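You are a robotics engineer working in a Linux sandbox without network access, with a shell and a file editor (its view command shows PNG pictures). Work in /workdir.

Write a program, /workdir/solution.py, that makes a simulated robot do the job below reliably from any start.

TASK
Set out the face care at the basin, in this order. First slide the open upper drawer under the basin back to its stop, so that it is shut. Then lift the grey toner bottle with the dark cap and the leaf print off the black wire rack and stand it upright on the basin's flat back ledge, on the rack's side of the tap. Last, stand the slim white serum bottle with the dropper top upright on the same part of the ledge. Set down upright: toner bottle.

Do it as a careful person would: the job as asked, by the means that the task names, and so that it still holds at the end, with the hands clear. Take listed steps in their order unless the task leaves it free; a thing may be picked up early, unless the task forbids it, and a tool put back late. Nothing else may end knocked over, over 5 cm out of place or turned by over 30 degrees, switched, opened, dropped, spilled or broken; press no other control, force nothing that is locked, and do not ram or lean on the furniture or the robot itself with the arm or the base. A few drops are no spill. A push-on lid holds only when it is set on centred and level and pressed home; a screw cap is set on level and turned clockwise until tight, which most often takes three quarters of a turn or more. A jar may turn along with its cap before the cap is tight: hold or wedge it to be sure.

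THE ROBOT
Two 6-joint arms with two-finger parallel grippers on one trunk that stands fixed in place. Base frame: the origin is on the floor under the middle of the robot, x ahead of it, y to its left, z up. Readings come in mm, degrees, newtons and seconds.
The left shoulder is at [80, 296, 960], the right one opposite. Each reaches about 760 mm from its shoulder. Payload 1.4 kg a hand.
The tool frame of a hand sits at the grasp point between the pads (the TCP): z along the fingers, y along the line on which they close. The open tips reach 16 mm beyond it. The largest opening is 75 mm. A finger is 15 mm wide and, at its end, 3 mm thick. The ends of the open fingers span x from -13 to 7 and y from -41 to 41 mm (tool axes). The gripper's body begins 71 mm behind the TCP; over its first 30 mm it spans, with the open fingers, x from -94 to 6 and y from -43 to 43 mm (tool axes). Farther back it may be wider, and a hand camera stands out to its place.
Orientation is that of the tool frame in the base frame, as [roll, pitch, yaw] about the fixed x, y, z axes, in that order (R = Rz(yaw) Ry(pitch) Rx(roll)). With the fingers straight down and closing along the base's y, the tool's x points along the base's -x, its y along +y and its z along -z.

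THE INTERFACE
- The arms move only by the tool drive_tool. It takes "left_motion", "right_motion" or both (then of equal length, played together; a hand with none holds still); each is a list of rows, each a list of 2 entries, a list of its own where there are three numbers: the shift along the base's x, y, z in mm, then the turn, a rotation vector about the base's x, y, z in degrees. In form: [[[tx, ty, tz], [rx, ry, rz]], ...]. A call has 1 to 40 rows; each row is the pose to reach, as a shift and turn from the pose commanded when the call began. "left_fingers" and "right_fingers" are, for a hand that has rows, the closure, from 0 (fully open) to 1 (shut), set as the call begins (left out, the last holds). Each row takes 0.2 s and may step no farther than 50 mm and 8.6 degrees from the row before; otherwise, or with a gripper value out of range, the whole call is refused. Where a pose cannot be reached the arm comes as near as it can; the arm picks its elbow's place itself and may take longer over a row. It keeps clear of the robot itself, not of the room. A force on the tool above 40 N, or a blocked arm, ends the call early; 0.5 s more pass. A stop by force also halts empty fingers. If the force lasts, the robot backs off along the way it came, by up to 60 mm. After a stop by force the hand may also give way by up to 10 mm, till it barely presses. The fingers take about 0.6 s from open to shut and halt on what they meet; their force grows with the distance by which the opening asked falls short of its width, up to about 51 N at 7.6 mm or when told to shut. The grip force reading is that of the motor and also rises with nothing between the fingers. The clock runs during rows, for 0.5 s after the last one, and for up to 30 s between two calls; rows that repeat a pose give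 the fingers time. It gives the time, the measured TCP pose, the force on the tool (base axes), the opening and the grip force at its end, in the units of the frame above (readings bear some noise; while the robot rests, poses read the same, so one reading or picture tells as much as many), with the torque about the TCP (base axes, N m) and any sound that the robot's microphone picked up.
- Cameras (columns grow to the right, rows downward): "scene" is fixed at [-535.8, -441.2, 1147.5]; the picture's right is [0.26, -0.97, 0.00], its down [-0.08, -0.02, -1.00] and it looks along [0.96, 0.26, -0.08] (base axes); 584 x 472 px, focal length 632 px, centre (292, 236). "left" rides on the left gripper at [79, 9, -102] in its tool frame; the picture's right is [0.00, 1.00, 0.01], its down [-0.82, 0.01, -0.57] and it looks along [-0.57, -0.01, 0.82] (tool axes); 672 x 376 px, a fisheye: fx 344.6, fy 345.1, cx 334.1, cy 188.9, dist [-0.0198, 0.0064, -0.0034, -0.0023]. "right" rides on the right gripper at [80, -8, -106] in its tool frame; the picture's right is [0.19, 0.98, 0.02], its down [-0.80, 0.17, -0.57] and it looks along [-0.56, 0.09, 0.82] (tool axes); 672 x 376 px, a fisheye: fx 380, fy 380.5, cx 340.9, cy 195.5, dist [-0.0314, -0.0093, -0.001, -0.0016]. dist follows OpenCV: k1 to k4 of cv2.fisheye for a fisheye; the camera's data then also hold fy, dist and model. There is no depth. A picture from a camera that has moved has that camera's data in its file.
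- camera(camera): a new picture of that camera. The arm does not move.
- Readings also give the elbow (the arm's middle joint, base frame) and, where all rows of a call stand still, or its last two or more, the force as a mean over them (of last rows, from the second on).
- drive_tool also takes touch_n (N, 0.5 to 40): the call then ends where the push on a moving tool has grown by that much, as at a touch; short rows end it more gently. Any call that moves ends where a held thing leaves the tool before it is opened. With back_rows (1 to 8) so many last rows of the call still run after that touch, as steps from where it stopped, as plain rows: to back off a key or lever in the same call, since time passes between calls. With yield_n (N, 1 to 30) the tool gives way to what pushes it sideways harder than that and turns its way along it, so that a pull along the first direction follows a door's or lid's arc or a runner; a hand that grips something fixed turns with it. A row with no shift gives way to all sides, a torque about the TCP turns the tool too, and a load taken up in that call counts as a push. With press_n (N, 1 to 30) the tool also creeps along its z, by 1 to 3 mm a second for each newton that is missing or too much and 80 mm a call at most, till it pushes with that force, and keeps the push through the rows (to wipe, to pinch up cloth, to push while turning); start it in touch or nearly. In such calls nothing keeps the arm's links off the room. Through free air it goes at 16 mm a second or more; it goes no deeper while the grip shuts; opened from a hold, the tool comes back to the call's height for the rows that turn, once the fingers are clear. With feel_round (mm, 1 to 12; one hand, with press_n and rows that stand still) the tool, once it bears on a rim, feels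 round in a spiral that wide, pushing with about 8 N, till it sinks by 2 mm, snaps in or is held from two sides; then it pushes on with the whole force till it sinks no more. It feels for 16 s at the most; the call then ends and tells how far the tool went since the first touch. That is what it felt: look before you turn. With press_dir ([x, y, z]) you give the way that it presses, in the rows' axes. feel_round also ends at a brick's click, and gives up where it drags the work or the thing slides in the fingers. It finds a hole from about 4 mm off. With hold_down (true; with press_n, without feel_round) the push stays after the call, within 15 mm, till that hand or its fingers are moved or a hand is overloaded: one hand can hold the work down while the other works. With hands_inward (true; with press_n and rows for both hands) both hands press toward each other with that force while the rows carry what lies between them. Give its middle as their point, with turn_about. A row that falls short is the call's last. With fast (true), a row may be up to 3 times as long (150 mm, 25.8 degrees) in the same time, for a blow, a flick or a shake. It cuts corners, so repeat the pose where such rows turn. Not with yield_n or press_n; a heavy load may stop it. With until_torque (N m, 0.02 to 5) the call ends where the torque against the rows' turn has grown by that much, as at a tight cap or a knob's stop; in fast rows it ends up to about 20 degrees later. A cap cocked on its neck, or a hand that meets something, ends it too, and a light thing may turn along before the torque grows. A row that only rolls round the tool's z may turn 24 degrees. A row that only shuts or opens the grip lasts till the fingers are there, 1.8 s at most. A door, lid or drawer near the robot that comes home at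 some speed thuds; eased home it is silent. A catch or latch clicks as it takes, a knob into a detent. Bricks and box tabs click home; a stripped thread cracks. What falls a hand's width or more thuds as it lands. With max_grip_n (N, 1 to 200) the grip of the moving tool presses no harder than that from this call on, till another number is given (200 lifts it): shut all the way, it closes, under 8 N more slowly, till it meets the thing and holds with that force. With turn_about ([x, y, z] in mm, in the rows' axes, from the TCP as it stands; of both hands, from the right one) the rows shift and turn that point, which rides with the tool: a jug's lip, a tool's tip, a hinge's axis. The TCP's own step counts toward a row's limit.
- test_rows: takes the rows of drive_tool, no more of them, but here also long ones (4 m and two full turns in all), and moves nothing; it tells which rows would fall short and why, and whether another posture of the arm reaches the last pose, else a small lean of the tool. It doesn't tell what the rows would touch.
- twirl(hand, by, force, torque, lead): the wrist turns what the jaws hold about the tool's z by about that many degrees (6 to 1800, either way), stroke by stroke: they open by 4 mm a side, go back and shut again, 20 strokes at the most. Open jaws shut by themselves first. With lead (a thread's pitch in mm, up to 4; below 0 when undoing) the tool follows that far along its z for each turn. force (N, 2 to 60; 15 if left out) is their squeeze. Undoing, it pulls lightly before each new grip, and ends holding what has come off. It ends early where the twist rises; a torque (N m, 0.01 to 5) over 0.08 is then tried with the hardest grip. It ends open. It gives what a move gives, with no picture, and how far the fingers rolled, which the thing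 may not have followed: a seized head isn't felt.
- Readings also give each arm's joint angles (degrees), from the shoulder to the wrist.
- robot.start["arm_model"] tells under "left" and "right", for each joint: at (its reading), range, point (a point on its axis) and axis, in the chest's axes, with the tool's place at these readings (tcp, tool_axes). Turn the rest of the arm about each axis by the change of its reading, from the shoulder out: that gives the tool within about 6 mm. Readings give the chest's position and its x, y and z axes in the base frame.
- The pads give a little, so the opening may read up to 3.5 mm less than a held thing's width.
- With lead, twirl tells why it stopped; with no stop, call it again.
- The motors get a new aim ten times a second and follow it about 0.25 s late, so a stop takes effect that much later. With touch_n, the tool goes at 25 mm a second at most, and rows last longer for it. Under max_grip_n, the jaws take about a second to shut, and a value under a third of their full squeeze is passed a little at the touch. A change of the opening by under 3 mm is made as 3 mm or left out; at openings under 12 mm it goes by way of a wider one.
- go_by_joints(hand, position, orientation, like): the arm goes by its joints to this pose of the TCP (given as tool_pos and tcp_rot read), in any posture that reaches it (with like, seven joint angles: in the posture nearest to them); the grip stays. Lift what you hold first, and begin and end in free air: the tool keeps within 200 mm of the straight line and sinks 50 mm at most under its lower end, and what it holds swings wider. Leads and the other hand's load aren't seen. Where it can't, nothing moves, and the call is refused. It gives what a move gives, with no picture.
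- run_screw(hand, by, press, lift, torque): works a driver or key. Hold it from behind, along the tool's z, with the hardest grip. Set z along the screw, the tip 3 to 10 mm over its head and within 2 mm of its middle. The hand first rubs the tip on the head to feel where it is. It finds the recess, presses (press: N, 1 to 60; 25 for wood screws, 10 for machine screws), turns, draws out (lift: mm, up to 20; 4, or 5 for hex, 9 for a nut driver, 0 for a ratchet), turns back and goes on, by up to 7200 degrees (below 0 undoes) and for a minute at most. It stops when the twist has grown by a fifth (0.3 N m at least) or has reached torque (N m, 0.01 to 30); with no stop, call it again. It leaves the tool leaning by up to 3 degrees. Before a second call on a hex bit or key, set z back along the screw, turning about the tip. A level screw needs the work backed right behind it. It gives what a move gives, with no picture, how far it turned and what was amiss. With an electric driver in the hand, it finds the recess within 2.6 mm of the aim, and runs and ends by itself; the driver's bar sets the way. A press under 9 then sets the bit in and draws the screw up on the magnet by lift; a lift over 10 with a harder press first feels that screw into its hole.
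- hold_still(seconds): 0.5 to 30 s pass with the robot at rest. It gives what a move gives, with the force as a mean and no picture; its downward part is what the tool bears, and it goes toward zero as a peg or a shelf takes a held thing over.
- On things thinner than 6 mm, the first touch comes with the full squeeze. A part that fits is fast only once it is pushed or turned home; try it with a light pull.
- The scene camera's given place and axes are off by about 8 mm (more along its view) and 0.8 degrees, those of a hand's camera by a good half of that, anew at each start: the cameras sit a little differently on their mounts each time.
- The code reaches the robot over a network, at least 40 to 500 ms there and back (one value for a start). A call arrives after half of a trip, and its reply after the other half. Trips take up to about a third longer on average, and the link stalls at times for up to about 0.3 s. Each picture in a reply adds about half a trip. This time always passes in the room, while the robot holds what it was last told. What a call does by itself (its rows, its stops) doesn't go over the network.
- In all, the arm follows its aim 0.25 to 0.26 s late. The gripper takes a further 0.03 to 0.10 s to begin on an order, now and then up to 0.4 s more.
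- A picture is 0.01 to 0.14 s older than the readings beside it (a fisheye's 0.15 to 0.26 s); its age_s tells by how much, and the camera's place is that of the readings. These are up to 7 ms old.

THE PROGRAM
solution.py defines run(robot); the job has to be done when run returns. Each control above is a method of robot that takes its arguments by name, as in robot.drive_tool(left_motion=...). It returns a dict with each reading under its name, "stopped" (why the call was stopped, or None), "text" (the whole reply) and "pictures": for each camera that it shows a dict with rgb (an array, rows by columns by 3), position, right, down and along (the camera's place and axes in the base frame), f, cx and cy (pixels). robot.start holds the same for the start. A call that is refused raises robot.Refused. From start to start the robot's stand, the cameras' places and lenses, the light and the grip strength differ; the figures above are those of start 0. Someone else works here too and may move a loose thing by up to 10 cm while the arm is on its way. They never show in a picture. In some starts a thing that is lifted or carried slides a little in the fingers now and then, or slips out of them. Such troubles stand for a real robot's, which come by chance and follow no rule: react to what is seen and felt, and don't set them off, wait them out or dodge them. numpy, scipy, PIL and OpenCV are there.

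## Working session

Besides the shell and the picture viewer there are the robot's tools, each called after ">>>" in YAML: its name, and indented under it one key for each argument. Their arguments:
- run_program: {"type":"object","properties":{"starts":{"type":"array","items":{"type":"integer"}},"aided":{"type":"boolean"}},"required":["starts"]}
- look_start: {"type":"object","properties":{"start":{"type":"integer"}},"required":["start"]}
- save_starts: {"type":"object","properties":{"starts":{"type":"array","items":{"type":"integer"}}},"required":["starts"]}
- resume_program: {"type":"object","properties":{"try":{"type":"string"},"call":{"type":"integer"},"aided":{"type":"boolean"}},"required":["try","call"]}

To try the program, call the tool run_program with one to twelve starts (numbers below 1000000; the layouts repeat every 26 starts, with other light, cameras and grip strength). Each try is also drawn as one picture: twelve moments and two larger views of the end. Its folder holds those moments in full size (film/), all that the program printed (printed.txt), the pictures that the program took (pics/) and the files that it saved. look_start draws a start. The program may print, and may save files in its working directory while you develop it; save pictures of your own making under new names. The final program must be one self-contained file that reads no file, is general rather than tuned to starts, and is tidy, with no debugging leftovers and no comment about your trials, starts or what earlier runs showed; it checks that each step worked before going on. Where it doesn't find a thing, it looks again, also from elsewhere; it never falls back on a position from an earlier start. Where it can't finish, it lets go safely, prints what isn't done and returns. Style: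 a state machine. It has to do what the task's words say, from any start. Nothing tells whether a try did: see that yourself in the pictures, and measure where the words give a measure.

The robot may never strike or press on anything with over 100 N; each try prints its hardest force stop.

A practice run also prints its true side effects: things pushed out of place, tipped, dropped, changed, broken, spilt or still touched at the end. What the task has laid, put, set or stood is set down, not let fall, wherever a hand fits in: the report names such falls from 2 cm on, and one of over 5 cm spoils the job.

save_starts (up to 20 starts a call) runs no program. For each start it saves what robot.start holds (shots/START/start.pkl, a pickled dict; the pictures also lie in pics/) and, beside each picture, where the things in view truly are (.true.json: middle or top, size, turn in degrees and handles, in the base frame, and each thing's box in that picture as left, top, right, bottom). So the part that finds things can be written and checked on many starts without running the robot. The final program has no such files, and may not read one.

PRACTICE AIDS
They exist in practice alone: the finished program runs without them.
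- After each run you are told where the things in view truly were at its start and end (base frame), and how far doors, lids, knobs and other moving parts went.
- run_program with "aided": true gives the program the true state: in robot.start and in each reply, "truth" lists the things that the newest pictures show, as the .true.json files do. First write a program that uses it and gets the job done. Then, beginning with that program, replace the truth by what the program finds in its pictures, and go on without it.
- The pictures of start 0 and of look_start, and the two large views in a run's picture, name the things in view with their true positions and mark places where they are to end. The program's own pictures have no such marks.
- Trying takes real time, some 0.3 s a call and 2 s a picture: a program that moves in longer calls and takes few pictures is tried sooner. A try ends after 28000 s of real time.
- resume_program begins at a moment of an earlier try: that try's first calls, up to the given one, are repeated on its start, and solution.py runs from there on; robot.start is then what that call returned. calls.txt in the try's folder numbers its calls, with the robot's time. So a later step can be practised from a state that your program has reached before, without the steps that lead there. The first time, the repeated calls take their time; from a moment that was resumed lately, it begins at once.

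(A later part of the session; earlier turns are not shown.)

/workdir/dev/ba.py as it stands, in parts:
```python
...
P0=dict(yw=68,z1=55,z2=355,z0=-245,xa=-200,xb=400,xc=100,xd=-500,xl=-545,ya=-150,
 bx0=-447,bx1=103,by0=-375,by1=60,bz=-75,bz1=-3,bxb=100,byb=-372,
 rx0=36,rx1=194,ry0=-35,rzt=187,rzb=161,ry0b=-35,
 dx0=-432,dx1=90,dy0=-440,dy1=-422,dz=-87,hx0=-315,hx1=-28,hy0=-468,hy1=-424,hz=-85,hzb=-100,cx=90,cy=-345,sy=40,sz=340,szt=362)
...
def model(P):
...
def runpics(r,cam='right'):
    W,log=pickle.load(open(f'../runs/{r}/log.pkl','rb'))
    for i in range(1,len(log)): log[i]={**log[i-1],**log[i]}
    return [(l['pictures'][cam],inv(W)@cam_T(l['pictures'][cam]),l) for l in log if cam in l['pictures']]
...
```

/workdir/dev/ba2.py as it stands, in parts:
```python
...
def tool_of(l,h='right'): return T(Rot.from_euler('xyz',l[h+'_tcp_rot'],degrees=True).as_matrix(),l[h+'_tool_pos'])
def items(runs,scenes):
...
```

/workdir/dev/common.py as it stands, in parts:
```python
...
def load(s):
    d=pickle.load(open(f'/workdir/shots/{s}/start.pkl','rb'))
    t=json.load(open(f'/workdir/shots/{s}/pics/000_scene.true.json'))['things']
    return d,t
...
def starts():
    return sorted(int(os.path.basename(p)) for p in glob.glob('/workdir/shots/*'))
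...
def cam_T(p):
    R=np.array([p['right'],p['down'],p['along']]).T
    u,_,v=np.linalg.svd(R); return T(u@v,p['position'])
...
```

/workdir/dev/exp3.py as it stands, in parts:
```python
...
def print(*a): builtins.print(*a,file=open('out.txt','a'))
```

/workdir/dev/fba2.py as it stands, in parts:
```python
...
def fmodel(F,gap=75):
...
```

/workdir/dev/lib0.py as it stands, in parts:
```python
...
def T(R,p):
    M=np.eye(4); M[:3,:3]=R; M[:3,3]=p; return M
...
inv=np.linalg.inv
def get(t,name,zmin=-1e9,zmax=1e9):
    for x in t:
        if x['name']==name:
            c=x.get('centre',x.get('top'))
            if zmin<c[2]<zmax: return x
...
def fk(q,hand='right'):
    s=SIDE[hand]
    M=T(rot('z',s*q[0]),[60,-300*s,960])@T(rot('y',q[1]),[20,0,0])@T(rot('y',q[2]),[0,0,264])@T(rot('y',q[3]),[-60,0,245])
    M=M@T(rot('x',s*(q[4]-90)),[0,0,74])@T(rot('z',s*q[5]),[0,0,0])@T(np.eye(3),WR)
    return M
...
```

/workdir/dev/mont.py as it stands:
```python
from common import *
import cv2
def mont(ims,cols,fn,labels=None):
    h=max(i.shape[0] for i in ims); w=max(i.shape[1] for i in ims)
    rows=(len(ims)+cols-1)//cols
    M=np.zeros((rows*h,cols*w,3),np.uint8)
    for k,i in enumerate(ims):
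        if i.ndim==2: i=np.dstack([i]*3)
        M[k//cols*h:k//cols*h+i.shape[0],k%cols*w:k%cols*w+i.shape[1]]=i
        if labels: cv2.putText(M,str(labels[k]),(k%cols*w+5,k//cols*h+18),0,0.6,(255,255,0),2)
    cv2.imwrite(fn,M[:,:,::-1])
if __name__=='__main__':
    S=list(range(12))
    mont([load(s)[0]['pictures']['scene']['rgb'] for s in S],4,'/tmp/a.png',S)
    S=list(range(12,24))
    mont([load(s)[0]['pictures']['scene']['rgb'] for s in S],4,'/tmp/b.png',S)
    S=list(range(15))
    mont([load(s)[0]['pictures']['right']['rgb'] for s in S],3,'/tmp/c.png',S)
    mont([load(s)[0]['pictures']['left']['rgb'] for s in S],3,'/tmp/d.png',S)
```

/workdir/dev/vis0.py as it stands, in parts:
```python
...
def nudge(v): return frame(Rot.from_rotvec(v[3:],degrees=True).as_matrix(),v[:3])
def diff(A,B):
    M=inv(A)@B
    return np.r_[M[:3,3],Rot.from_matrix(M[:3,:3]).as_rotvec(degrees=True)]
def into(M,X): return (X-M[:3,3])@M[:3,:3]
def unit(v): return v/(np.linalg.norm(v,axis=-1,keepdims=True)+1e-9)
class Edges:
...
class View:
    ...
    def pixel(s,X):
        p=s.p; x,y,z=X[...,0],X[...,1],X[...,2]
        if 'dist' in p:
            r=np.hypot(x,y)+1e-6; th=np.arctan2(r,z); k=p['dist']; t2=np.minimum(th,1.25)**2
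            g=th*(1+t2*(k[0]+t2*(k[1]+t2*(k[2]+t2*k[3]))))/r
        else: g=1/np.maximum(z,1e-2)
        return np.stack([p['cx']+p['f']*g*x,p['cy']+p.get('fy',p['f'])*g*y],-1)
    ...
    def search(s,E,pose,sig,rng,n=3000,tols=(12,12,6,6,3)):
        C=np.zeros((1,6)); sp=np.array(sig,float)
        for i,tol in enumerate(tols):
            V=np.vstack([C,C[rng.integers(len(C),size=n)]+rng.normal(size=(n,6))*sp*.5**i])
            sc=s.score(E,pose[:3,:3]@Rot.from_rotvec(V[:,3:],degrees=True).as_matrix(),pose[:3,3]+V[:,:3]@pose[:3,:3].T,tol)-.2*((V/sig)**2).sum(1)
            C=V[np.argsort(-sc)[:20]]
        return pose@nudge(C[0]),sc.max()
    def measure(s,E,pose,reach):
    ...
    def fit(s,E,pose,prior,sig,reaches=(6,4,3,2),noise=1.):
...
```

>>> run_program:
  starts: [2,7,12,16,23]
  aided: true

```text
start 2: the program ran to its end; ended at 52 s after 29 calls; force stops 0; side effects: none; picture: runs/006_start2/film.png
truly, at the start (base frame, mm): upper vanity drawer middle [627.0, -63.0, 599.0], slid to 80.0 (shut 0.0, open 290.0); face toner bottle middle [654.0, -516.0, 1071.0], turned -162.0 degrees; basin ledge top [695.0, -430.0, 847.0], turned -142.0 degrees; face serum bottle middle [565.0, -535.0, 1075.0], turned -170.0 degrees; face cleanser bottle pump middle [280.0, -439.0, 700.0], slid to -0.0 (shut 0.0, open 14.0); pothos vine middle [478.0, -549.0, 834.0], turned to 0.0 degrees (shut -25.0, open 25.0); hair oil bottle pump middle [340.0, -494.0, 708.0], slid to -0.0 (shut 0.0, open 14.0); face toner bottle middle [353.0, -312.0, 625.0], turned -172.0 degrees; self tan tube middle [412.0, -397.0, 626.0], turned -167.0 degrees; hair mask jar middle [315.0, -371.0, 607.0], turned -172.0 degrees; door handle middle [578.0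, 334.0, 1018.0], turned to -0.0 degrees (shut 0.0, open 40.0); oak door middle [438.0, 581.0, 995.0], turned to 9.0 degrees (shut 0.0, open 100.0); mascara middle [382.0, -465.0, 605.0], turned -142.0 degrees; face cleanser pump bottle middle [280.0, -444.0, 610.0], turned -172.0 degrees; travel shampoo bottle middle [649.0, -462.0, 1045.0], turned -180.0 degrees; pothos vine middle [480.0, -549.0, 1103.0], turned to 0.0 degrees (shut -25.0, open 25.0)
truly, at the end (base frame, mm): upper vanity drawer middle [627.0, -63.0, 599.0], slid to 80.0 (shut 0.0, open 290.0); face toner bottle middle [654.0, -516.0, 1071.0], turned -162.0 degrees; basin ledge top [695.0, -430.0, 847.0], turned -142.0 degrees; face serum bottle middle [565.0, -535.0, 1075.0], turned -170.0 degrees; door handle middle [578.0, 334.0, 1018.0], turned to -0.0 degrees (shut 0.0, open 40.0); basin plug middle [739.0, -207.0, 786.0], slid to -0.0 (shut 0.0, open 18.0); oak door middle [438.0, 581.0, 995.0], turned to 9.0 degrees (shut 0.0, open 100.0); travel shampoo bottle middle [649.0, -462.0, 1045.0], turned -180.0 degrees; face toner bottle middle [353.0, -312.0, 625.0], turned -172.0 degrees; basin mixer collar middle [834.0, -322.0, 959.0], turned to 90.0 degrees (shut 0.0, open 90.0); basin tap lever middle [835.0, -320.0, 987.0], turned to -0.0 degrees (shut 0.0, open 25.0); hand cream tube middle [608.0, -300.0, 602.0], turned -143.0 degrees; pothos vine middle [478.0, -549.0, 834.0], turned to 0.0 degrees (shut -25.0, open 25.0); roll-on middle [652.0, -266.0, 596.0], turned -166.0 degrees; self tan tube middle [412.0, -397.0, 626.0], turned -167.0 degrees; pothos vine middle [480.0, -549.0, 1103.0], turned to 0.0 degrees (shut -25.0, open 25.0)
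truly, parts that move: upper vanity drawer slides from 0 (shut) to 290 (open) mm: 80 at the start, 80 to 80 on the way, 80 at the end; face cleanser bottle pump slides from 0 (shut) to 14 (open) mm: -0 at the start, -0 to -0 on the way, -0 at the end; pothos vine turns from -25 (shut) to 25 (open) degrees: 0 at the start, 0 to 0 on the way, 0 at the end; hair oil bottle pump slides from 0 (shut) to 14 (open) mm: -0 at the start, -0 to -0 on the way, -0 at the end; door handle turns from 0 (shut) to 40 (open) degrees: -0 at the start, -0 to -0 on the way, -0 at the end; oak door turns from 0 (shut) to 100 (open) degrees: 9 at the start, 9 to 9 on the way, 9 at the end; pothos vine turns from -25 (shut) to 25 (open) degrees: 0 at the start, 0 to 0 on the way, 0 at the end; basin plug slides from 0 (shut) to 18 (open) mm: -0 at the start, -0 to -0 on the way, -0 at the end

start 7: the program ran to its end; ended at 63 s after 29 calls; force stops 0; side effects: none; picture: runs/006_start7/film.png
truly, at the start (base frame, mm): upper vanity drawer middle [554.0, -372.0, 605.0], slid to 80.0 (shut 0.0, open 290.0); face toner bottle middle [315.0, -755.0, 1076.0], turned 163.0 degrees; basin ledge top [397.0, -710.0, 854.0], turned -177.0 degrees; face serum bottle middle [225.0, -720.0, 1077.0], turned -179.0 degrees; basin plug middle [562.0, -553.0, 792.0], slid to -0.0 (shut 0.0, open 18.0); face toner bottle middle [186.0, -416.0, 627.0], turned 153.0 degrees; oak door middle [772.0, 263.0, 1002.0], turned to 9.0 degrees (shut 0.0, open 100.0); self tan tube middle [185.0, -519.0, 636.0], turned 158.0 degrees; hair mask jar middle [121.0, -442.0, 618.0], turned 153.0 degrees; travel shampoo bottle middle [339.0, -708.0, 1052.0], turned -170.0 degrees;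 basin mixer collar middle [572.0, -702.0, 966.0], turned to 90.0 degrees (shut 0.0, open 90.0)
truly, at the end (base frame, mm): upper vanity drawer middle [554.0, -372.0, 605.0], slid to 80.0 (shut 0.0, open 290.0); face toner bottle middle [315.0, -755.0, 1076.0], turned 163.0 degrees; basin ledge top [397.0, -710.0, 854.0], turned -177.0 degrees; face serum bottle middle [225.0, -720.0, 1077.0], turned -179.0 degrees; basin plug middle [562.0, -553.0, 792.0], slid to -0.0 (shut 0.0, open 18.0); travel shampoo bottle middle [339.0, -708.0, 1052.0], turned -170.0 degrees; basin mixer collar middle [572.0, -702.0, 966.0], turned to 90.0 degrees (shut 0.0, open 90.0); face toner bottle middle [186.0, -416.0, 627.0], turned 153.0 degrees; basin tap lever middle [575.0, -701.0, 993.0], turned to -0.0 degrees (shut 0.0, open 25.0); oak door middle [772.0, 263.0, 1002.0], turned to 9.0 degrees (shut 0.0, open 100.0); pothos vine middle [151.0, -681.0, 841.0], turned to 0.0 degrees (shut -25.0, open 25.0); self tan tube middle [185.0, -519.0, 636.0], turned 158.0 degrees; micellar water bottle middle [269.0, -741.0, 1098.0], turned 179.0 degrees; pothos vine middle [152.0, -682.0, 1109.0], turned to 0.0 degrees (shut -25.0, open 25.0); hair mask jar middle [121.0, -442.0, 618.0], turned 153.0 degrees
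truly, parts that move: upper vanity drawer slides from 0 (shut) to 290 (open) mm: 80 at the start, 80 to 80 on the way, 80 at the end; basin plug slides from 0 (shut) to 18 (open) mm: -0 at the start, -0 to -0 on the way, -0 at the end; oak door turns from 0 (shut) to 100 (open) degrees: 9 at the start, 9 to 9 on the way, 9 at the end; basin mixer collar turns from 0 (shut) to 90 (open) degrees: 90 at the start, 90 to 90 on the way, 90 at the end; basin tap lever turns from 0 (shut) to 25 (open) degrees: -0 at the start, -0 to -0 on the way, -0 at the end; pothos vine turns from -25 (shut) to 25 (open) degrees: 0 at the start, 0 to 0 on the way, 0 at the end; pothos vine turns from -25 (shut) to 25 (open) degrees: 0 at the start, 0 to 0 on the way, 0 at the end; hair oil bottle pump slides from 0 (shut) to 14 (open) mm: -0 at the start, -0 to -0 on the way, -0 at the end

start 12: the program ran to its end; ended at 62 s after 29 calls; force stops 0; side effects: none; picture: runs/006_start12/film.png
truly, at the start (base frame, mm): upper vanity drawer middle [554.0, -45.0, 607.0], slid to 80.0 (shut 0.0, open 290.0); face toner bottle middle [597.0, -496.0, 1077.0], turned -159.0 degrees; basin ledge top [636.0, -409.0, 855.0], turned -139.0 degrees; face serum bottle middle [514.0, -519.0, 1079.0], turned -171.0 degrees; door handle middle [489.0, 350.0, 1026.0], turned to -0.0 degrees (shut 0.0, open 40.0); pothos vine middle [423.0, -536.0, 842.0], turned to 0.0 degrees (shut -25.0, open 25.0); hair oil bottle pump middle [283.0, -487.0, 716.0], slid to -0.0 (shut 0.0, open 14.0); self tan tube middle [351.0, -386.0, 633.0], turned -164.0 degrees; face cleanser bottle pump middle [220.0, -434.0, 708.0], slid to -0.0 (shut 0.0, open 14.0); face toner bottle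 middle [289.0, -304.0, 631.0], turned -169.0 degrees; travel shampoo bottle middle [591.0, -448.0, 1052.0], turned 177.0 degrees; hair mask jar middle [253.0, -365.0, 619.0], turned -169.0 degrees; basin plug middle [671.0, -184.0, 794.0], slid to -0.0 (shut 0.0, open 18.0); hand cream tube middle [543.0, -282.0, 609.0], turned -141.0 degrees; pothos vine middle [425.0, -536.0, 1110.0], turned to 0.0 degrees (shut -25.0, open 25.0); mascara middle [324.0, -456.0, 608.0], turned -139.0 degrees
truly, at the end (base frame, mm): upper vanity drawer middle [554.0, -45.0, 607.0], slid to 80.0 (shut 0.0, open 290.0); face toner bottle middle [597.0, -496.0, 1077.0], turned -159.0 degrees; basin ledge top [636.0, -409.0, 855.0], turned -139.0 degrees; face serum bottle middle [514.0, -519.0, 1079.0], turned -171.0 degrees; door handle middle [489.0, 350.0, 1026.0], turned to -0.0 degrees (shut 0.0, open 40.0); basin plug middle [671.0, -184.0, 794.0], slid to -0.0 (shut 0.0, open 18.0); travel shampoo bottle middle [591.0, -448.0, 1052.0], turned 177.0 degrees; face toner bottle middle [289.0, -304.0, 631.0], turned -169.0 degrees; oak door middle [340.0, 591.0, 1003.0], turned to 9.0 degrees (shut 0.0, open 100.0); basin mixer collar middle [770.0, -296.0, 967.0], turned to 90.0 degrees (shut 0.0, open 90.0); basin tap lever middle [771.0, -294.0, 994.0], turned to -0.0 degrees (shut 0.0, open 25.0); pothos vine middle [423.0, -536.0, 842.0], turned to 0.0 degrees (shut -25.0, open 25.0); hand cream tube middle [543.0, -282.0, 609.0], turned -141.0 degrees; roll-on middle [586.0, -247.0, 605.0], turned -164.0 degrees; self tan tube middle [351.0, -386.0, 633.0], turned -164.0 degrees; pothos vine middle [425.0, -536.0, 1110.0], turned to 0.0 degrees (shut -25.0, open 25.0)
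truly, parts that move: upper vanity drawer slides from 0 (shut) to 290 (open) mm: 80 at the start, 80 to 80 on the way, 80 at the end; door handle turns from 0 (shut) to 40 (open) degrees: -0 at the start, -0 to -0 on the way, -0 at the end; pothos vine turns from -25 (shut) to 25 (open) degrees: 0 at the start, 0 to 0 on the way, 0 at the end; hair oil bottle pump slides from 0 (shut) to 14 (open) mm: -0 at the start, -0 to -0 on the way, -0 at the end; face cleanser bottle pump slides from 0 (shut) to 14 (open) mm: -0 at the start, -0 to -0 on the way, -0 at the end; basin plug slides from 0 (shut) to 18 (open) mm: -0 at the start, -0 to -0 on the way, -0 at the end; pothos vine turns from -25 (shut) to 25 (open) degrees: 0 at the start, 0 to 0 on the way, 0 at the end; basin mixer collar turns from 0 (shut) to 90 (open) degrees: 90 at the start, 90 to 90 on the way, 90 at the end

start 16: the program ran to its end; ended at 51 s after 29 calls; force stops 0; side effects: none; picture: runs/006_start16/film.png
truly, at the start (base frame, mm): upper vanity drawer middle [556.0, 198.0, 594.0], slid to 80.0 (shut 0.0, open 290.0); face toner bottle middle [651.0, -244.0, 1064.0], turned -153.0 degrees; basin ledge top [679.0, -154.0, 842.0], turned -133.0 degrees; face serum bottle middle [570.0, -285.0, 1069.0], turned -150.0 degrees; pothos vine middle [481.0, -304.0, 829.0], turned to 0.0 degrees (shut -25.0, open 25.0); hair oil bottle pump middle [337.0, -271.0, 703.0], slid to -0.0 (shut 0.0, open 14.0); face cleanser bottle pump middle [269.0, -226.0, 695.0], slid to -0.0 (shut 0.0, open 14.0); pothos vine middle [484.0, -304.0, 1097.0], turned to 0.0 degrees (shut -25.0, open 25.0); hair oil pump bottle middle [337.0, -276.0, 609.0], turned -173.0 degrees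; face cleanser pump bottle middle [270.0, -230.0, 605.0], turned -163.0 degrees; toothpaste tube middle [200.0, -343.0, 618.0], turned 157.0 degrees; mascara middle [374.0, -236.0, 597.0], turned -133.0 degrees; door handle middle [447.0, 583.0, 1013.0], turned to -0.0 degrees (shut 0.0, open 40.0); self tan tube middle [393.0, -164.0, 628.0], turned -158.0 degrees; hair mask jar middle [294.0, -154.0, 603.0], turned -163.0 degrees; lipstick middle [255.0, -372.0, 576.0], turned -133.0 degrees
truly, at the end (base frame, mm): upper vanity drawer middle [556.0, 198.0, 594.0], slid to 80.0 (shut 0.0, open 290.0); face toner bottle middle [651.0, -244.0, 1064.0], turned -153.0 degrees; basin ledge top [679.0, -154.0, 842.0], turned -133.0 degrees; door handle middle [447.0, 583.0, 1013.0], turned to -0.0 degrees (shut 0.0, open 40.0); basin plug middle [688.0, 73.0, 781.0], slid to -0.0 (shut 0.0, open 18.0); travel shampoo bottle middle [632.0, -196.0, 1040.0], turned -170.0 degrees; basin mixer collar middle [799.0, -27.0, 954.0], turned to 90.0 degrees (shut 0.0, open 90.0); basin tap lever middle [800.0, -24.0, 981.0], turned to -0.0 degrees (shut 0.0, open 25.0); face toner bottle middle [322.0, -89.0, 609.0], turned -163.0 degrees; hand cream tube middle [572.0, -39.0, 602.0], turned -134.0 degrees; pothos vine middle [481.0, -304.0, 829.0], turned to 0.0 degrees (shut -25.0, open 25.0); roll-on middle [611.0, 1.0, 584.0], turned -157.0 degrees; self tan tube middle [393.0, -164.0, 628.0], turned -158.0 degrees; hand cream tube middle [685.0, 211.0, 602.0], turned -127.0 degrees; micellar water bottle middle [608.0, -267.0, 1090.0], turned -146.0 degrees; pothos vine middle [484.0, -304.0, 1097.0], turned to 0.0 degrees (shut -25.0, open 25.0)
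truly, parts that move: upper vanity drawer slides from 0 (shut) to 290 (open) mm: 80 at the start, 80 to 80 on the way, 80 at the end; pothos vine turns from -25 (shut) to 25 (open) degrees: 0 at the start, 0 to 0 on the way, 0 at the end; hair oil bottle pump slides from 0 (shut) to 14 (open) mm: -0 at the start, -0 to -0 on the way, -0 at the end; face cleanser bottle pump slides from 0 (shut) to 14 (open) mm: -0 at the start, -0 to -0 on the way, -0 at the end; pothos vine turns from -25 (shut) to 25 (open) degrees: 0 at the start, 0 to 0 on the way, 0 at the end; door handle turns from 0 (shut) to 40 (open) degrees: -0 at the start, -0 to -0 on the way, -0 at the end; basin plug slides from 0 (shut) to 18 (open) mm: -0 at the start, -0 to -0 on the way, -0 at the end; basin tap lever turns from 0 (shut) to 25 (open) degrees: -0 at the start, -0 to -0 on the way, -0 at the end

start 23: the program ran to its end; ended at 45 s after 29 calls; force stops 0; side effects: none; picture: runs/006_start23/film.png
truly, at the start (base frame, mm): upper vanity drawer middle [504.0, -60.0, 602.0], slid to 80.0 (shut 0.0, open 290.0); face toner bottle middle [616.0, -498.0, 1072.0], turned -151.0 degrees; basin ledge top [640.0, -407.0, 850.0], turned -131.0 degrees; face serum bottle middle [528.0, -537.0, 1078.0], turned -146.0 degrees; door handle middle [381.0, 321.0, 1021.0], turned to -0.0 degrees (shut 0.0, open 40.0); pothos vine middle [449.0, -565.0, 837.0], turned to 0.0 degrees (shut -25.0, open 25.0); basin plug middle [641.0, -180.0, 789.0], slid to -0.0 (shut 0.0, open 18.0); self tan tube middle [355.0, -428.0, 637.0], turned -156.0 degrees; travel shampoo bottle middle [600.0, -446.0, 1048.0], turned -158.0 degrees; face toner bottle middle [282.0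, -355.0, 627.0], turned -161.0 degrees; oak door middle [198.0, 537.0, 998.0], turned to 9.0 degrees (shut 0.0, open 100.0); hair oil bottle pump middle [303.0, -537.0, 711.0], slid to -0.0 (shut 0.0, open 14.0); face cleanser bottle pump middle [233.0, -494.0, 703.0], slid to -0.0 (shut 0.0, open 14.0); hand cream tube middle [530.0, -296.0, 609.0], turned -132.0 degrees; hair mask jar middle [255.0, -421.0, 608.0], turned -161.0 degrees; roll-on middle [567.0, -255.0, 600.0], turned -155.0 degrees
truly, at the end (base frame, mm): upper vanity drawer middle [504.0, -60.0, 602.0], slid to 80.0 (shut 0.0, open 290.0); face toner bottle middle [616.0, -498.0, 1072.0], turned -151.0 degrees; basin ledge top [640.0, -407.0, 850.0], turned -131.0 degrees; face serum bottle middle [528.0, -537.0, 1078.0], turned -146.0 degrees; door handle middle [381.0, 321.0, 1021.0], turned to -0.0 degrees (shut 0.0, open 40.0); oak door middle [198.0, 537.0, 998.0], turned to 9.0 degrees (shut 0.0, open 100.0); basin plug middle [641.0, -180.0, 789.0], slid to -0.0 (shut 0.0, open 18.0); travel shampoo bottle middle [600.0, -446.0, 1048.0], turned -158.0 degrees; face toner bottle middle [282.0, -355.0, 627.0], turned -161.0 degrees; basin mixer collar middle [756.0, -275.0, 962.0], turned to 90.0 degrees (shut 0.0, open 90.0); basin tap lever middle [757.0, -273.0, 989.0], turned to -0.0 degrees (shut 0.0, open 25.0); hand cream tube middle [530.0, -296.0, 609.0], turned -132.0 degrees; roll-on middle [567.0, -255.0, 600.0], turned -155.0 degrees; pothos vine middle [449.0, -565.0, 837.0], turned to 0.0 degrees (shut -25.0, open 25.0); self tan tube middle [355.0, -428.0, 637.0], turned -156.0 degrees; plasters box middle [610.0, -202.0, 598.0], turned -125.0 degrees
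truly, parts that move: upper vanity drawer slides from 0 (shut) to 290 (open) mm: 80 at the start, 80 to 80 on the way, 80 at the end; door handle turns from 0 (shut) to 40 (open) degrees: -0 at the start, -0 to -0 on the way, -0 at the end; pothos vine turns from -25 (shut) to 25 (open) degrees: 0 at the start, 0 to 0 on the way, 0 at the end; basin plug slides from 0 (shut) to 18 (open) mm: -0 at the start, -0 to -0 on the way, -0 at the end; oak door turns from 0 (shut) to 100 (open) degrees: 9 at the start, 9 to 9 on the way, 9 at the end; hair oil bottle pump slides from 0 (shut) to 14 (open) mm: -0 at the start, -0 to -0 on the way, -0 at the end; face cleanser bottle pump slides from 0 (shut) to 14 (open) mm: -0 at the start, -0 to -0 on the way, -0 at the end; pothos vine turns from -25 (shut) to 25 (open) degrees: 0 at the start, 0 to 0 on the way, 0 at the end
```

```bash
cd /workdir/dev; cat > ba3.py <<'E'
from ba2 import *
import ba
from fba2 import F,fmodel
P=dict(P0); 
for k in ('z1','z2','z0','bz','bz1','rzt','rzb','hz','hzb'): P[k]+=4
P.update(bx1=97,by0=-365,ya=-225,ux=43,ud=12,uy=-15.7,tr=53,tb=81,sr=58,sb=60,st=74.5,sy=45,szt=362)
if os.path.exists('P3.json'): P.update(json.load(open('P3.json')))
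def model3(P,it=None):
    L=ba.model(P); g=type('o',(),P)
    def a(n,k,p,q,w=0): L.append((n,k,np.array(p,float),np.array(q,float),w))
    for k in range(12): a('up','line',(g.ux+k*g.ud,g.uy,g.rzb+7),(g.ux+k*g.ud,g.uy,g.rzt-5),3.5)
    if it is not None and 'bot' in it:
        for (c,size),(r,z0,z1) in zip(it['bot'],((g.tr,g.tb,100),(g.sr,g.sb,g.st))):
            H=size[2]; r=r*size[0]/200; c=c-[0,0,H/2]; Z=np.array([0,0,H/100.])
            d=unit((c-it['eye'])*[1,1,0]); s=np.array([d[1],-d[0],0])
            for k in (1,-1): a('cs','edge',c+k*r*s+Z*(z0+3),c+k*r*s+Z*(z1-3),k*s)
            if it['eye'][2]<(c+Z*z0)[2]:
                a('ct','edge',c-d*(r-1)+Z*z1-s*3,c-d*(r-1)+Z*z1+s*3,(0,0,1))
                a('cb','edge',c-d*r+Z*z0-s*3,c-d*r+Z*z0+s*3,(0,0,-1))
    return L
if __name__=='__main__':
    runs=['004_start0','004_start10']+[f'006_start{s}' for s in (2,7,12,16,23)]
    its=items(runs,starts()); E=Edges(ba.model(P),15)
    old=pickle.load(open('poses3.pkl','rb')) if os.path.exists('poses3.pkl') else {}
    for r in runs:
        W,log=pickle.load(open(f'../runs/{r}/log.pkl','rb')); corr=np.eye(4); first=True
        for it in its:
            if it['n'].startswith(r+'_'):
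                it['bot']=[(into(W,np.array(b['centre'])),b['size']) for b in (get(log[0]['truth'],n,900) for n in ('face toner bottle','face serum bottle'))]
                if it['n'] in old: it['pose']=old[it['n']]; continue
                pr=it['prior']@corr; sig=it['sig'] if first else [3,3,3,.7,.7,.7]
                M,sc=it['v'].search(E,pr,sig,rng,n=1000); it['v']._maps={}; it['v']._dist=None; it['v'].found=None
                it['pose'],a,b,H=it['v'].fit(E,M,pr,sig)
                if first: corr=inv(it['prior'])@it['pose']
                first=False
    o1=pickle.load(open('poses.pkl','rb'))
    for it in its:
        if 'pose' not in it: it['pose']=old.get(it['n'],T(np.eye(3),[0,0,4])@o1[it['n']])
    free='yw z1 z2 z0 xa xb xc xd xl ya bx0 by1 bz bz1 bxb byb rx0 rx1 ry0 rzt rzb hx0 hx1 hy0 hy1 hz hzb ux ud uy tr tb sr sb st'.split()
    for reach in (6,4,3,2,2):
        A=np.eye(len(free))/100; gg=np.zeros(len(free)); keep=[]; R=[];N=[]
        for it in its:
            M=it['pose']; v=it['v']; it['eye']=M[:3,3].copy(); L=model3(P,it); E=Edges(L,8); idx,tg,n,w,seen=v.measure(E,M,reach)
            res=lambda M,Y:((v.pixel(into(M,Y[idx]))-tg)*n).sum(1); r=res(M,E.P)
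            Jc=np.array([(res(M@nudge(e*.01),E.P)-r)*100 for e in np.eye(6)]).T
            Jp=np.array([(res(M,Edges(model3({**P,k:P[k]+.01},it),8,E.counts).P)-r)*100 for k in free]).T
            names=np.array([l[0] for l in L])[E.I[idx]]
            ww=w/(1+(r/np.where(np.isin(names,['cs','ct','cb']),3,reach*.3))**2)**2; S=1/np.square(it['sig']); R.append(r); N.append(names)
            Hc=inv(Jc.T@(Jc*ww[:,None])+np.diag(S)); gc=Jc.T@(ww*r)+diff(it['prior'],M)*S; B=Jp.T@(Jc*ww[:,None])
            A+=Jp.T@(Jp*ww[:,None])-B@Hc@B.T; gg+=Jp.T@(ww*r)-B@Hc@gc; keep.append((Hc,gc,B))
        dp=-np.linalg.solve(A,gg)
        for k,d in zip(free,dp): P[k]+=float(d)
        for it,(Hc,gc,B) in zip(its,keep): it['pose']=it['pose']@nudge(-Hc@(gc+B.T@dp)); it['C']=Hc
    print({k:round(P[k],1) for k in free})
    R=np.concatenate(R);N=np.concatenate(N)
    for n in np.unique(N): print(n,(N==n).sum(),round(np.median(np.abs(R[N==n])),2),end='; ')
    json.dump(P,open('P3.json','w')); pickle.dump({it['n']:it['pose'] for it in its},open('poses3.pkl','wb')); pickle.dump({it['n']:it['C'] for it in its},open('cov3.pkl','wb'))
E
time python3 ba3.py
cat > armerr.py <<'E'
from ba3 import *
from lib0 import fk
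poses=pickle.load(open('poses3.pkl','rb')); cov=pickle.load(open('cov3.pkl','rb'))
for r in ['004_start0','004_start10']+[f'006_start{s}' for s in (2,7,12,16,23)]:
    W,log=pickle.load(open(f'../runs/{r}/log.pkl','rb')); v=runpics(r)
    p,_,l=v[1]; pr=inv(tool_of(l))@cam_T(p); sig=[3,3,6,.4,.4,.4]; V=View(p); E=Edges(fmodel(F),2)
    mount=V.fit(E,V.search(E,pr,sig,rng,n=800)[0],pr,sig)[0]
    Q=[np.delete(l['right_joint angles'],2) for p,M,l in v[1:]]; Ms=[poses[f'{r}_{i}'] for i in range(1,len(v))]
    Ws=[np.linalg.cholesky(inv(cov[f'{r}_{i}']+np.diag(np.square([1,1,1,.2,.2,.2])))).T for i in range(1,len(v))]
    def errs(x,tool=False):
        out=[]
        for q,M,(p,_,l) in zip(Q,Ms,v[1:]):
            A=inv(W)@fk(q+x)@inv(fk(q))@tool_of(l)
            out.append(diff(A,M@inv(mount)) if tool else diff(A@mount,M))
        return out
    s=least_squares(lambda x:np.concatenate([w@e for w,e in zip(Ws,errs(x))]+[x/2]),np.zeros(6),loss='soft_l1')
    e=np.array(errs(s.x,True)); print(r,s.x.round(2).tolist(),'raw tool err',np.mean(errs(0*s.x,True),0),'resid',np.median(np.abs(e),0).round(2).tolist())
    if r in('006_start7','006_start2'): print(np.c_[e,Q])
E
python3 armerr.py
```

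```text
{'yw': 68.5, 'z1': 54.8, 'z2': 354.5, 'z0': -245.1, 'xa': -196.3, 'xb': 404.1, 'xc': 103.5, 'xd': -496.3, 'xl': -548.8, 'ya': -231.5, 'bx0': -447.7, 'by1': 64.3, 'bz': -70.0, 'bz1': -0.4, 'bxb': 97.8, 'byb': -367.9, 'rx0': 35.8, 'rx1': 189.4, 'ry0': -23.4, 'rzt': 187.7, 'rzb': 163.1, 'hx0': -310.1, 'hx1': -9.2, 'hy0': -463.5, 'hy1': -420.5, 'hz': -85.1, 'hzb': -100.8, 'ux': 47.1, 'ud': 11.9, 'uy': -22.8, 'tr': 51.1, 'tb': 82.5, 'sr': 62.8, 'sb': 60.7, 'st': 75.6}
bb 2539 0.25; bf 1685 0.26; bl 1956 0.2; br 1072 0.17; cb 269 0.26; corner 2113 0.12; cs 459 0.34; ct 230 0.28; h0 369 0.23; h1 5954 0.11; h2 2022 0.13; hb 1108 0.34; hf 856 0.3; hl 155 0.28; hr 106 0.28; l1 1869 0.13; l2 1448 0.12; la 1119 0.09; rbf 868 0.59; rbs 420 0.64; rtf 1152 0.31; rts 462 0.56; up 1451 0.35; va 2587 0.11; vb 1228 0.13; vc 208 0.22; vd 287 0.14; 004_start0 [0.55, -2.39, 0.88, -0.52, 0.39, -2.96] raw tool err [ -7.2  -3.4 -10.1  -0.4  -1.6  -2.1] resid [2.59, 1.73, 1.94, 0.13, 0.16, 0.11]
004_start10 [-0.17, -1.41, 1.34, -1.48, -1.06, 1.45] raw tool err [-4.   0.9 -3.5 -1.2 -0.5  2.6] resid [1.08, 1.24, 1.84, 0.1, 0.06, 0.06]
006_start2 [-0.09, -1.48, 1.11, -0.98, -0.6, -1.08] raw tool err [-5.4 -1.8 -4.4 -0.6 -0.7 -0.2] resid [0.85, 1.94, 1.09, 0.09, 0.15, 0.11]
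[[ -0.2   1.6   0.4   0.    0.   -0.    6.5  10.4  93.3  38.4 101.3  14.3]
 [ -0.2   1.7  -1.3  -0.5   0.1  -0.2  -0.9   5.4  91.2  34.1 114.2  18.5]
 [  2.7  -0.6   1.8   0.    0.2   0.    7.7  40.8  36.1  66.  147.8  48.5]
 [ -0.7   0.6  -0.6  -0.3   0.1  -0.1  -4.3   9.6  87.   24.2 123.7  18.2]
 [ -1.   -0.3  -1.5  -0.    0.   -0.  -14.7   0.8  98.5  17.4 105.5   7.5]
 [ -0.7  -2.8  -0.    0.    0.1  -0.1  -6.7  10.6  93.6   6.  128.   12.1]
 [ -0.6   3.1   2.    2.    1.5   1.4   3.4  34.   59.9  23.6 157.7  26. ]
 [  0.6   1.9  -0.1   1.1   0.9   0.7  -2.2  29.1  70.4   8.6 143.3  14.1]
 [  2.7   3.1  -0.1   0.2   0.2   0.2  -5.1  32.5  63.5   9.5 140.6  12.7]
 [ -0.4  -2.3   0.8   0.1   0.1  -0.1  -2.1  13.9  85.5  16.  127.6  15.9]
 [ -1.2  -2.   -0.7   0.   -0.2  -0.    3.   18.6  94.8   5.7 121.7  16.3]
 [  2.3  -0.3  -3.8  -0.1   0.   -0.1  -1.   31.8  95.  -19.9 119.5   8.9]
 [  2.7  -2.1   1.9   0.1  -0.2  -0.1   0.3  34.4  70.7  31.7 105.8  15.9]
 [ -5.6  -4.2   5.1  -0.1  -0.4   0.3  18.9  40.5  55.8  73.3  90.5   1.2]]
006_start7 [-0.41, -0.31, 0.06, -0.05, -0.29, 1.92] raw tool err [-1.7 -1.2 -0.6  0.1  0.   2.3] resid [0.74, 0.97, 0.85, 0.17, 0.22, 0.15]
[[ -1.3   0.2  -0.9  -0.4  -0.3  -0.5 -26.7 -16.5 116.6  42.  102.6  15.4]
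 [ -1.   -0.4  -0.   -0.3   0.2  -0.1 -39.2 -21.1 112.2  38.7 112.1  16.6]
 [ -1.8   0.2   0.5  -0.2   0.1  -0.  -26.5   6.8  83.6  54.1 148.1  50.1]
 [ -0.   -0.4   0.6  -0.2   0.2   0.  -44.  -16.7 109.6  26.5 119.9  15.4]
 [  0.3  -2.4   1.2  -0.    0.3   0.2 -60.7 -23.8 116.1  23.2  95.9   3.1]
 [  1.1  -2.1   0.8   0.1   0.3   0.2 -46.7 -15.4 116.9   6.7 123.8  10.1]
 [  0.4   1.5  -5.2   1.4   1.5   0.7 -32.1   4.5  99.   13.8 157.4  25.1]
 [  2.2   0.7  -2.9   0.5   0.8   0.5 -40.1   0.9 104.4   1.3 141.1  12.5]
 [  1.9  -0.4   0.2  -0.    0.    0.2 -43.8   4.1 100.7   0.4 137.6  11. ]
 [  0.4  -1.8   1.4   0.2  -0.1   0.1 -40.5 -13.5 111.2  16.2 124.4  14.1]
 [ -0.5  -1.7  -1.1  -0.    0.   -0.  -32.9  -8.2 123.1   4.  121.   15.7]
 [  0.5   1.1  -2.1   0.    0.3   0.1 -38.6   7.7 127.7 -28.9 117.5   8. ]
 [ -0.5  -1.    0.1  -0.1   0.1  -0.1 -36.5   7.3 108.   22.  104.7  14.7]
 [ -5.   -1.    0.    0.3  -0.6  -0.7 -11.5  11.7  96.7  61.5  91.    5.8]]
006_start12 [0.16, 1.57, -1.83, 2.47, 0.13, -0.08] raw tool err [ 4.   1.7  2.4  0.6  1.9 -1.2] resid [1.29, 1.77, 0.94, 0.12, 0.17, 0.14]
006_start16 [0.87, -1.07, 0.93, -1.01, 1.34, 1.73] raw tool err [-4.6  2.1 -7.3  0.3 -1.1  2.3] resid [0.46, 1.8, 1.49, 0.17, 0.12, 0.09]
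006_start23 [-1.04, 0.88, -1.25, 1.78, -3.18, -0.68] raw tool err [ 2.7  0.6  3.  -2.   1.8 -0.5] resid [0.95, 1.24, 0.86, 0.21, 0.18, 0.09]
real	1m51.926s
user	1m46.416s
sys	0m11.104s
```

```bash
cd /workdir; ls; ls dev; ls runs; cat dev/lib0.py
```

```text
dev
pics
runs
shots
solution.py
start0
F.json
F2.json
P.json
P3.json
armerr.py
ba.py
ba2.py
ba3.py
bprof.py
col0.py
common.py
cov3.pkl
dplan.py
exp1.py
exp2.py
exp3.py
fba.py
fba2.py
fing0.py
kin0.py
lib0.py
mont.py
poses.pkl
poses3.pkl
reach.py
rect1.py
tab.py
vis0.py
002_start1
004_start0
004_start10
005_start1
005_start24
005_start4
006_start12
006_start16
006_start2
006_start23
006_start7
import pickle
import numpy as np, cv2
from scipy.spatial.transform import Rotation as Rot
np.set_printoptions(precision=1,suppress=True,linewidth=200)
def T(R,p):
    M=np.eye(4); M[:3,:3]=R; M[:3,3]=p; return M
def rot(ax,a): return Rot.from_euler(ax,a,degrees=True).as_matrix()
inv=np.linalg.inv
def get(t,name,zmin=-1e9,zmax=1e9):
    for x in t:
        if x['name']==name:
            c=x.get('centre',x.get('top'))
            if zmin<c[2]<zmax: return x
def room_of(t):
    L=get(t,'basin ledge'); o=np.array(L['top'])
    dr=get(t,'upper vanity drawer')
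    h=np.array(dr['handles'][0])-o
    yaw=np.degrees(np.arctan2(h[1],h[0])-np.arctan2(-383.5-dr['now'],-124.0))
    return T(rot('z',yaw),o)
SIDE={'right':1,'left':-1}
WR=np.array([44,0,166.3])
def fk(q,hand='right'):
    s=SIDE[hand]
    M=T(rot('z',s*q[0]),[60,-300*s,960])@T(rot('y',q[1]),[20,0,0])@T(rot('y',q[2]),[0,0,264])@T(rot('y',q[3]),[-60,0,245])
    M=M@T(rot('x',s*(q[4]-90)),[0,0,74])@T(rot('z',s*q[5]),[0,0,0])@T(np.eye(3),WR)
    return M
LO=np.array([-148,-88,2,-88,2,-118.]);HI=np.array([173,118,175,88,178,118.])
def ik(M,hand='right'):
    s=SIDE[hand]
    W=M[:3,3]-M[:3,:3]@WR-[60,-300*s,960]
    a=np.degrees(np.arctan2(W[1],W[0]))
    u,b,c=Rot.from_matrix(rot('z',-a)@M[:3,:3]).as_euler('YXZ',degrees=True)
    u=u%360
    r=np.hypot(W[0],W[1])-20-74*np.sin(np.radians(u)); z=W[2]-74*np.cos(np.radians(u))
    l1,l2=264,np.hypot(245,60)
    ce=(r*r+z*z-l1*l1-l2*l2)/(2*l1*l2)
    if abs(ce)>1: return None
    e=np.arccos(ce)
    q2=np.degrees(np.arctan2(r,z)-np.arctan2(l2*np.sin(e),l1+l2*ce))
    q4=np.degrees(e+np.arctan2(60,245))
    q=np.array([s*a,q2,q4,u-q2-q4,90+s*b,s*c])
    return q if (q>=LO).all() and (q<=HI).all() else None
def tool(p,head,pitch,roll=0):
    return T(rot('z',head)@rot('y',90+pitch)@rot('z',roll),p)
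class Arm:
    def __init__(s,robot,hand='right'):
        s.r=robot; s.h=hand; s.last=robot.start; s.log=[]
        s.cmd=s.pose()
    def pose(s):
        return T(rot('xyz',s.last[s.h+'_tcp_rot']),s.last[s.h+'_tool_pos'])
    def q(s): return np.delete(np.array(s.last[s.h+'_joint angles']),2)
    def send(s,poses,fingers=None,**kw):
        rows=[[(P[:3,3]-s.cmd[:3,3]).tolist(),Rot.from_matrix(P[:3,:3]@s.cmd[:3,:3].T).as_rotvec(degrees=True).tolist()] for P in poses]
        a={s.h+'_motion':rows}
        if fingers is not None: a[s.h+'_fingers']=fingers
        s.last=s.r.drive_tool(**a,**kw); s.cmd=poses[-1]
        P=s.pose()
        print('t',s.last['time'],'err',P[:3,3]-s.cmd[:3,3],Rot.from_matrix(P[:3,:3]@s.cmd[:3,:3].T).as_rotvec(degrees=True),'q',s.q(),'dq',None if ik(s.cmd,s.h) is None else np.round(s.q()-ik(s.cmd,s.h),2).tolist(),'F',s.last[s.h+'_force'],s.last[s.h+'_moment'],'gap',s.last[s.h+'_finger_gap'],s.last[s.h+'_finger_force'],s.last['stopped'],list(s.last['pictures']))
        s.log.append(dict(s.last,cmd=s.cmd))
        return s.last
    def line(s,G,step=30,ang=6,**kw):
        A=s.cmd; rv=Rot.from_matrix(G[:3,:3]@A[:3,:3].T).as_rotvec()
        n=int(max(1,np.ceil(np.linalg.norm(G[:3,3]-A[:3,3])/step),np.ceil(np.degrees(np.linalg.norm(rv))/ang)))
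        P=[T(Rot.from_rotvec(rv*k/n).as_matrix()@A[:3,:3],A[:3,3]+(G[:3,3]-A[:3,3])*k/n) for k in range(1,n+1)]
        for i in range(0,n,40): s.send(P[i:i+40],**kw)
    def joint(s,G,**kw):
        a=ik(s.cmd,s.h); b=ik(G,s.h)
        if b is None: print('unreachable'); return False
        n=int(np.ceil(max(np.abs(a-b).sum()/7,np.abs(a-b)[:3].sum()/4)))+1
        P=[fk(a+(b-a)*k/n,s.h) for k in range(1,n+1)]
        for i in range(0,n,40): s.send(P[i:i+40],**kw)
        return True
    def shot(s,cam=None):
        s.last={**s.last,**s.r.camera(camera=cam or s.h)}; s.log.append(dict(s.last,cmd=s.cmd)); return s.last
```

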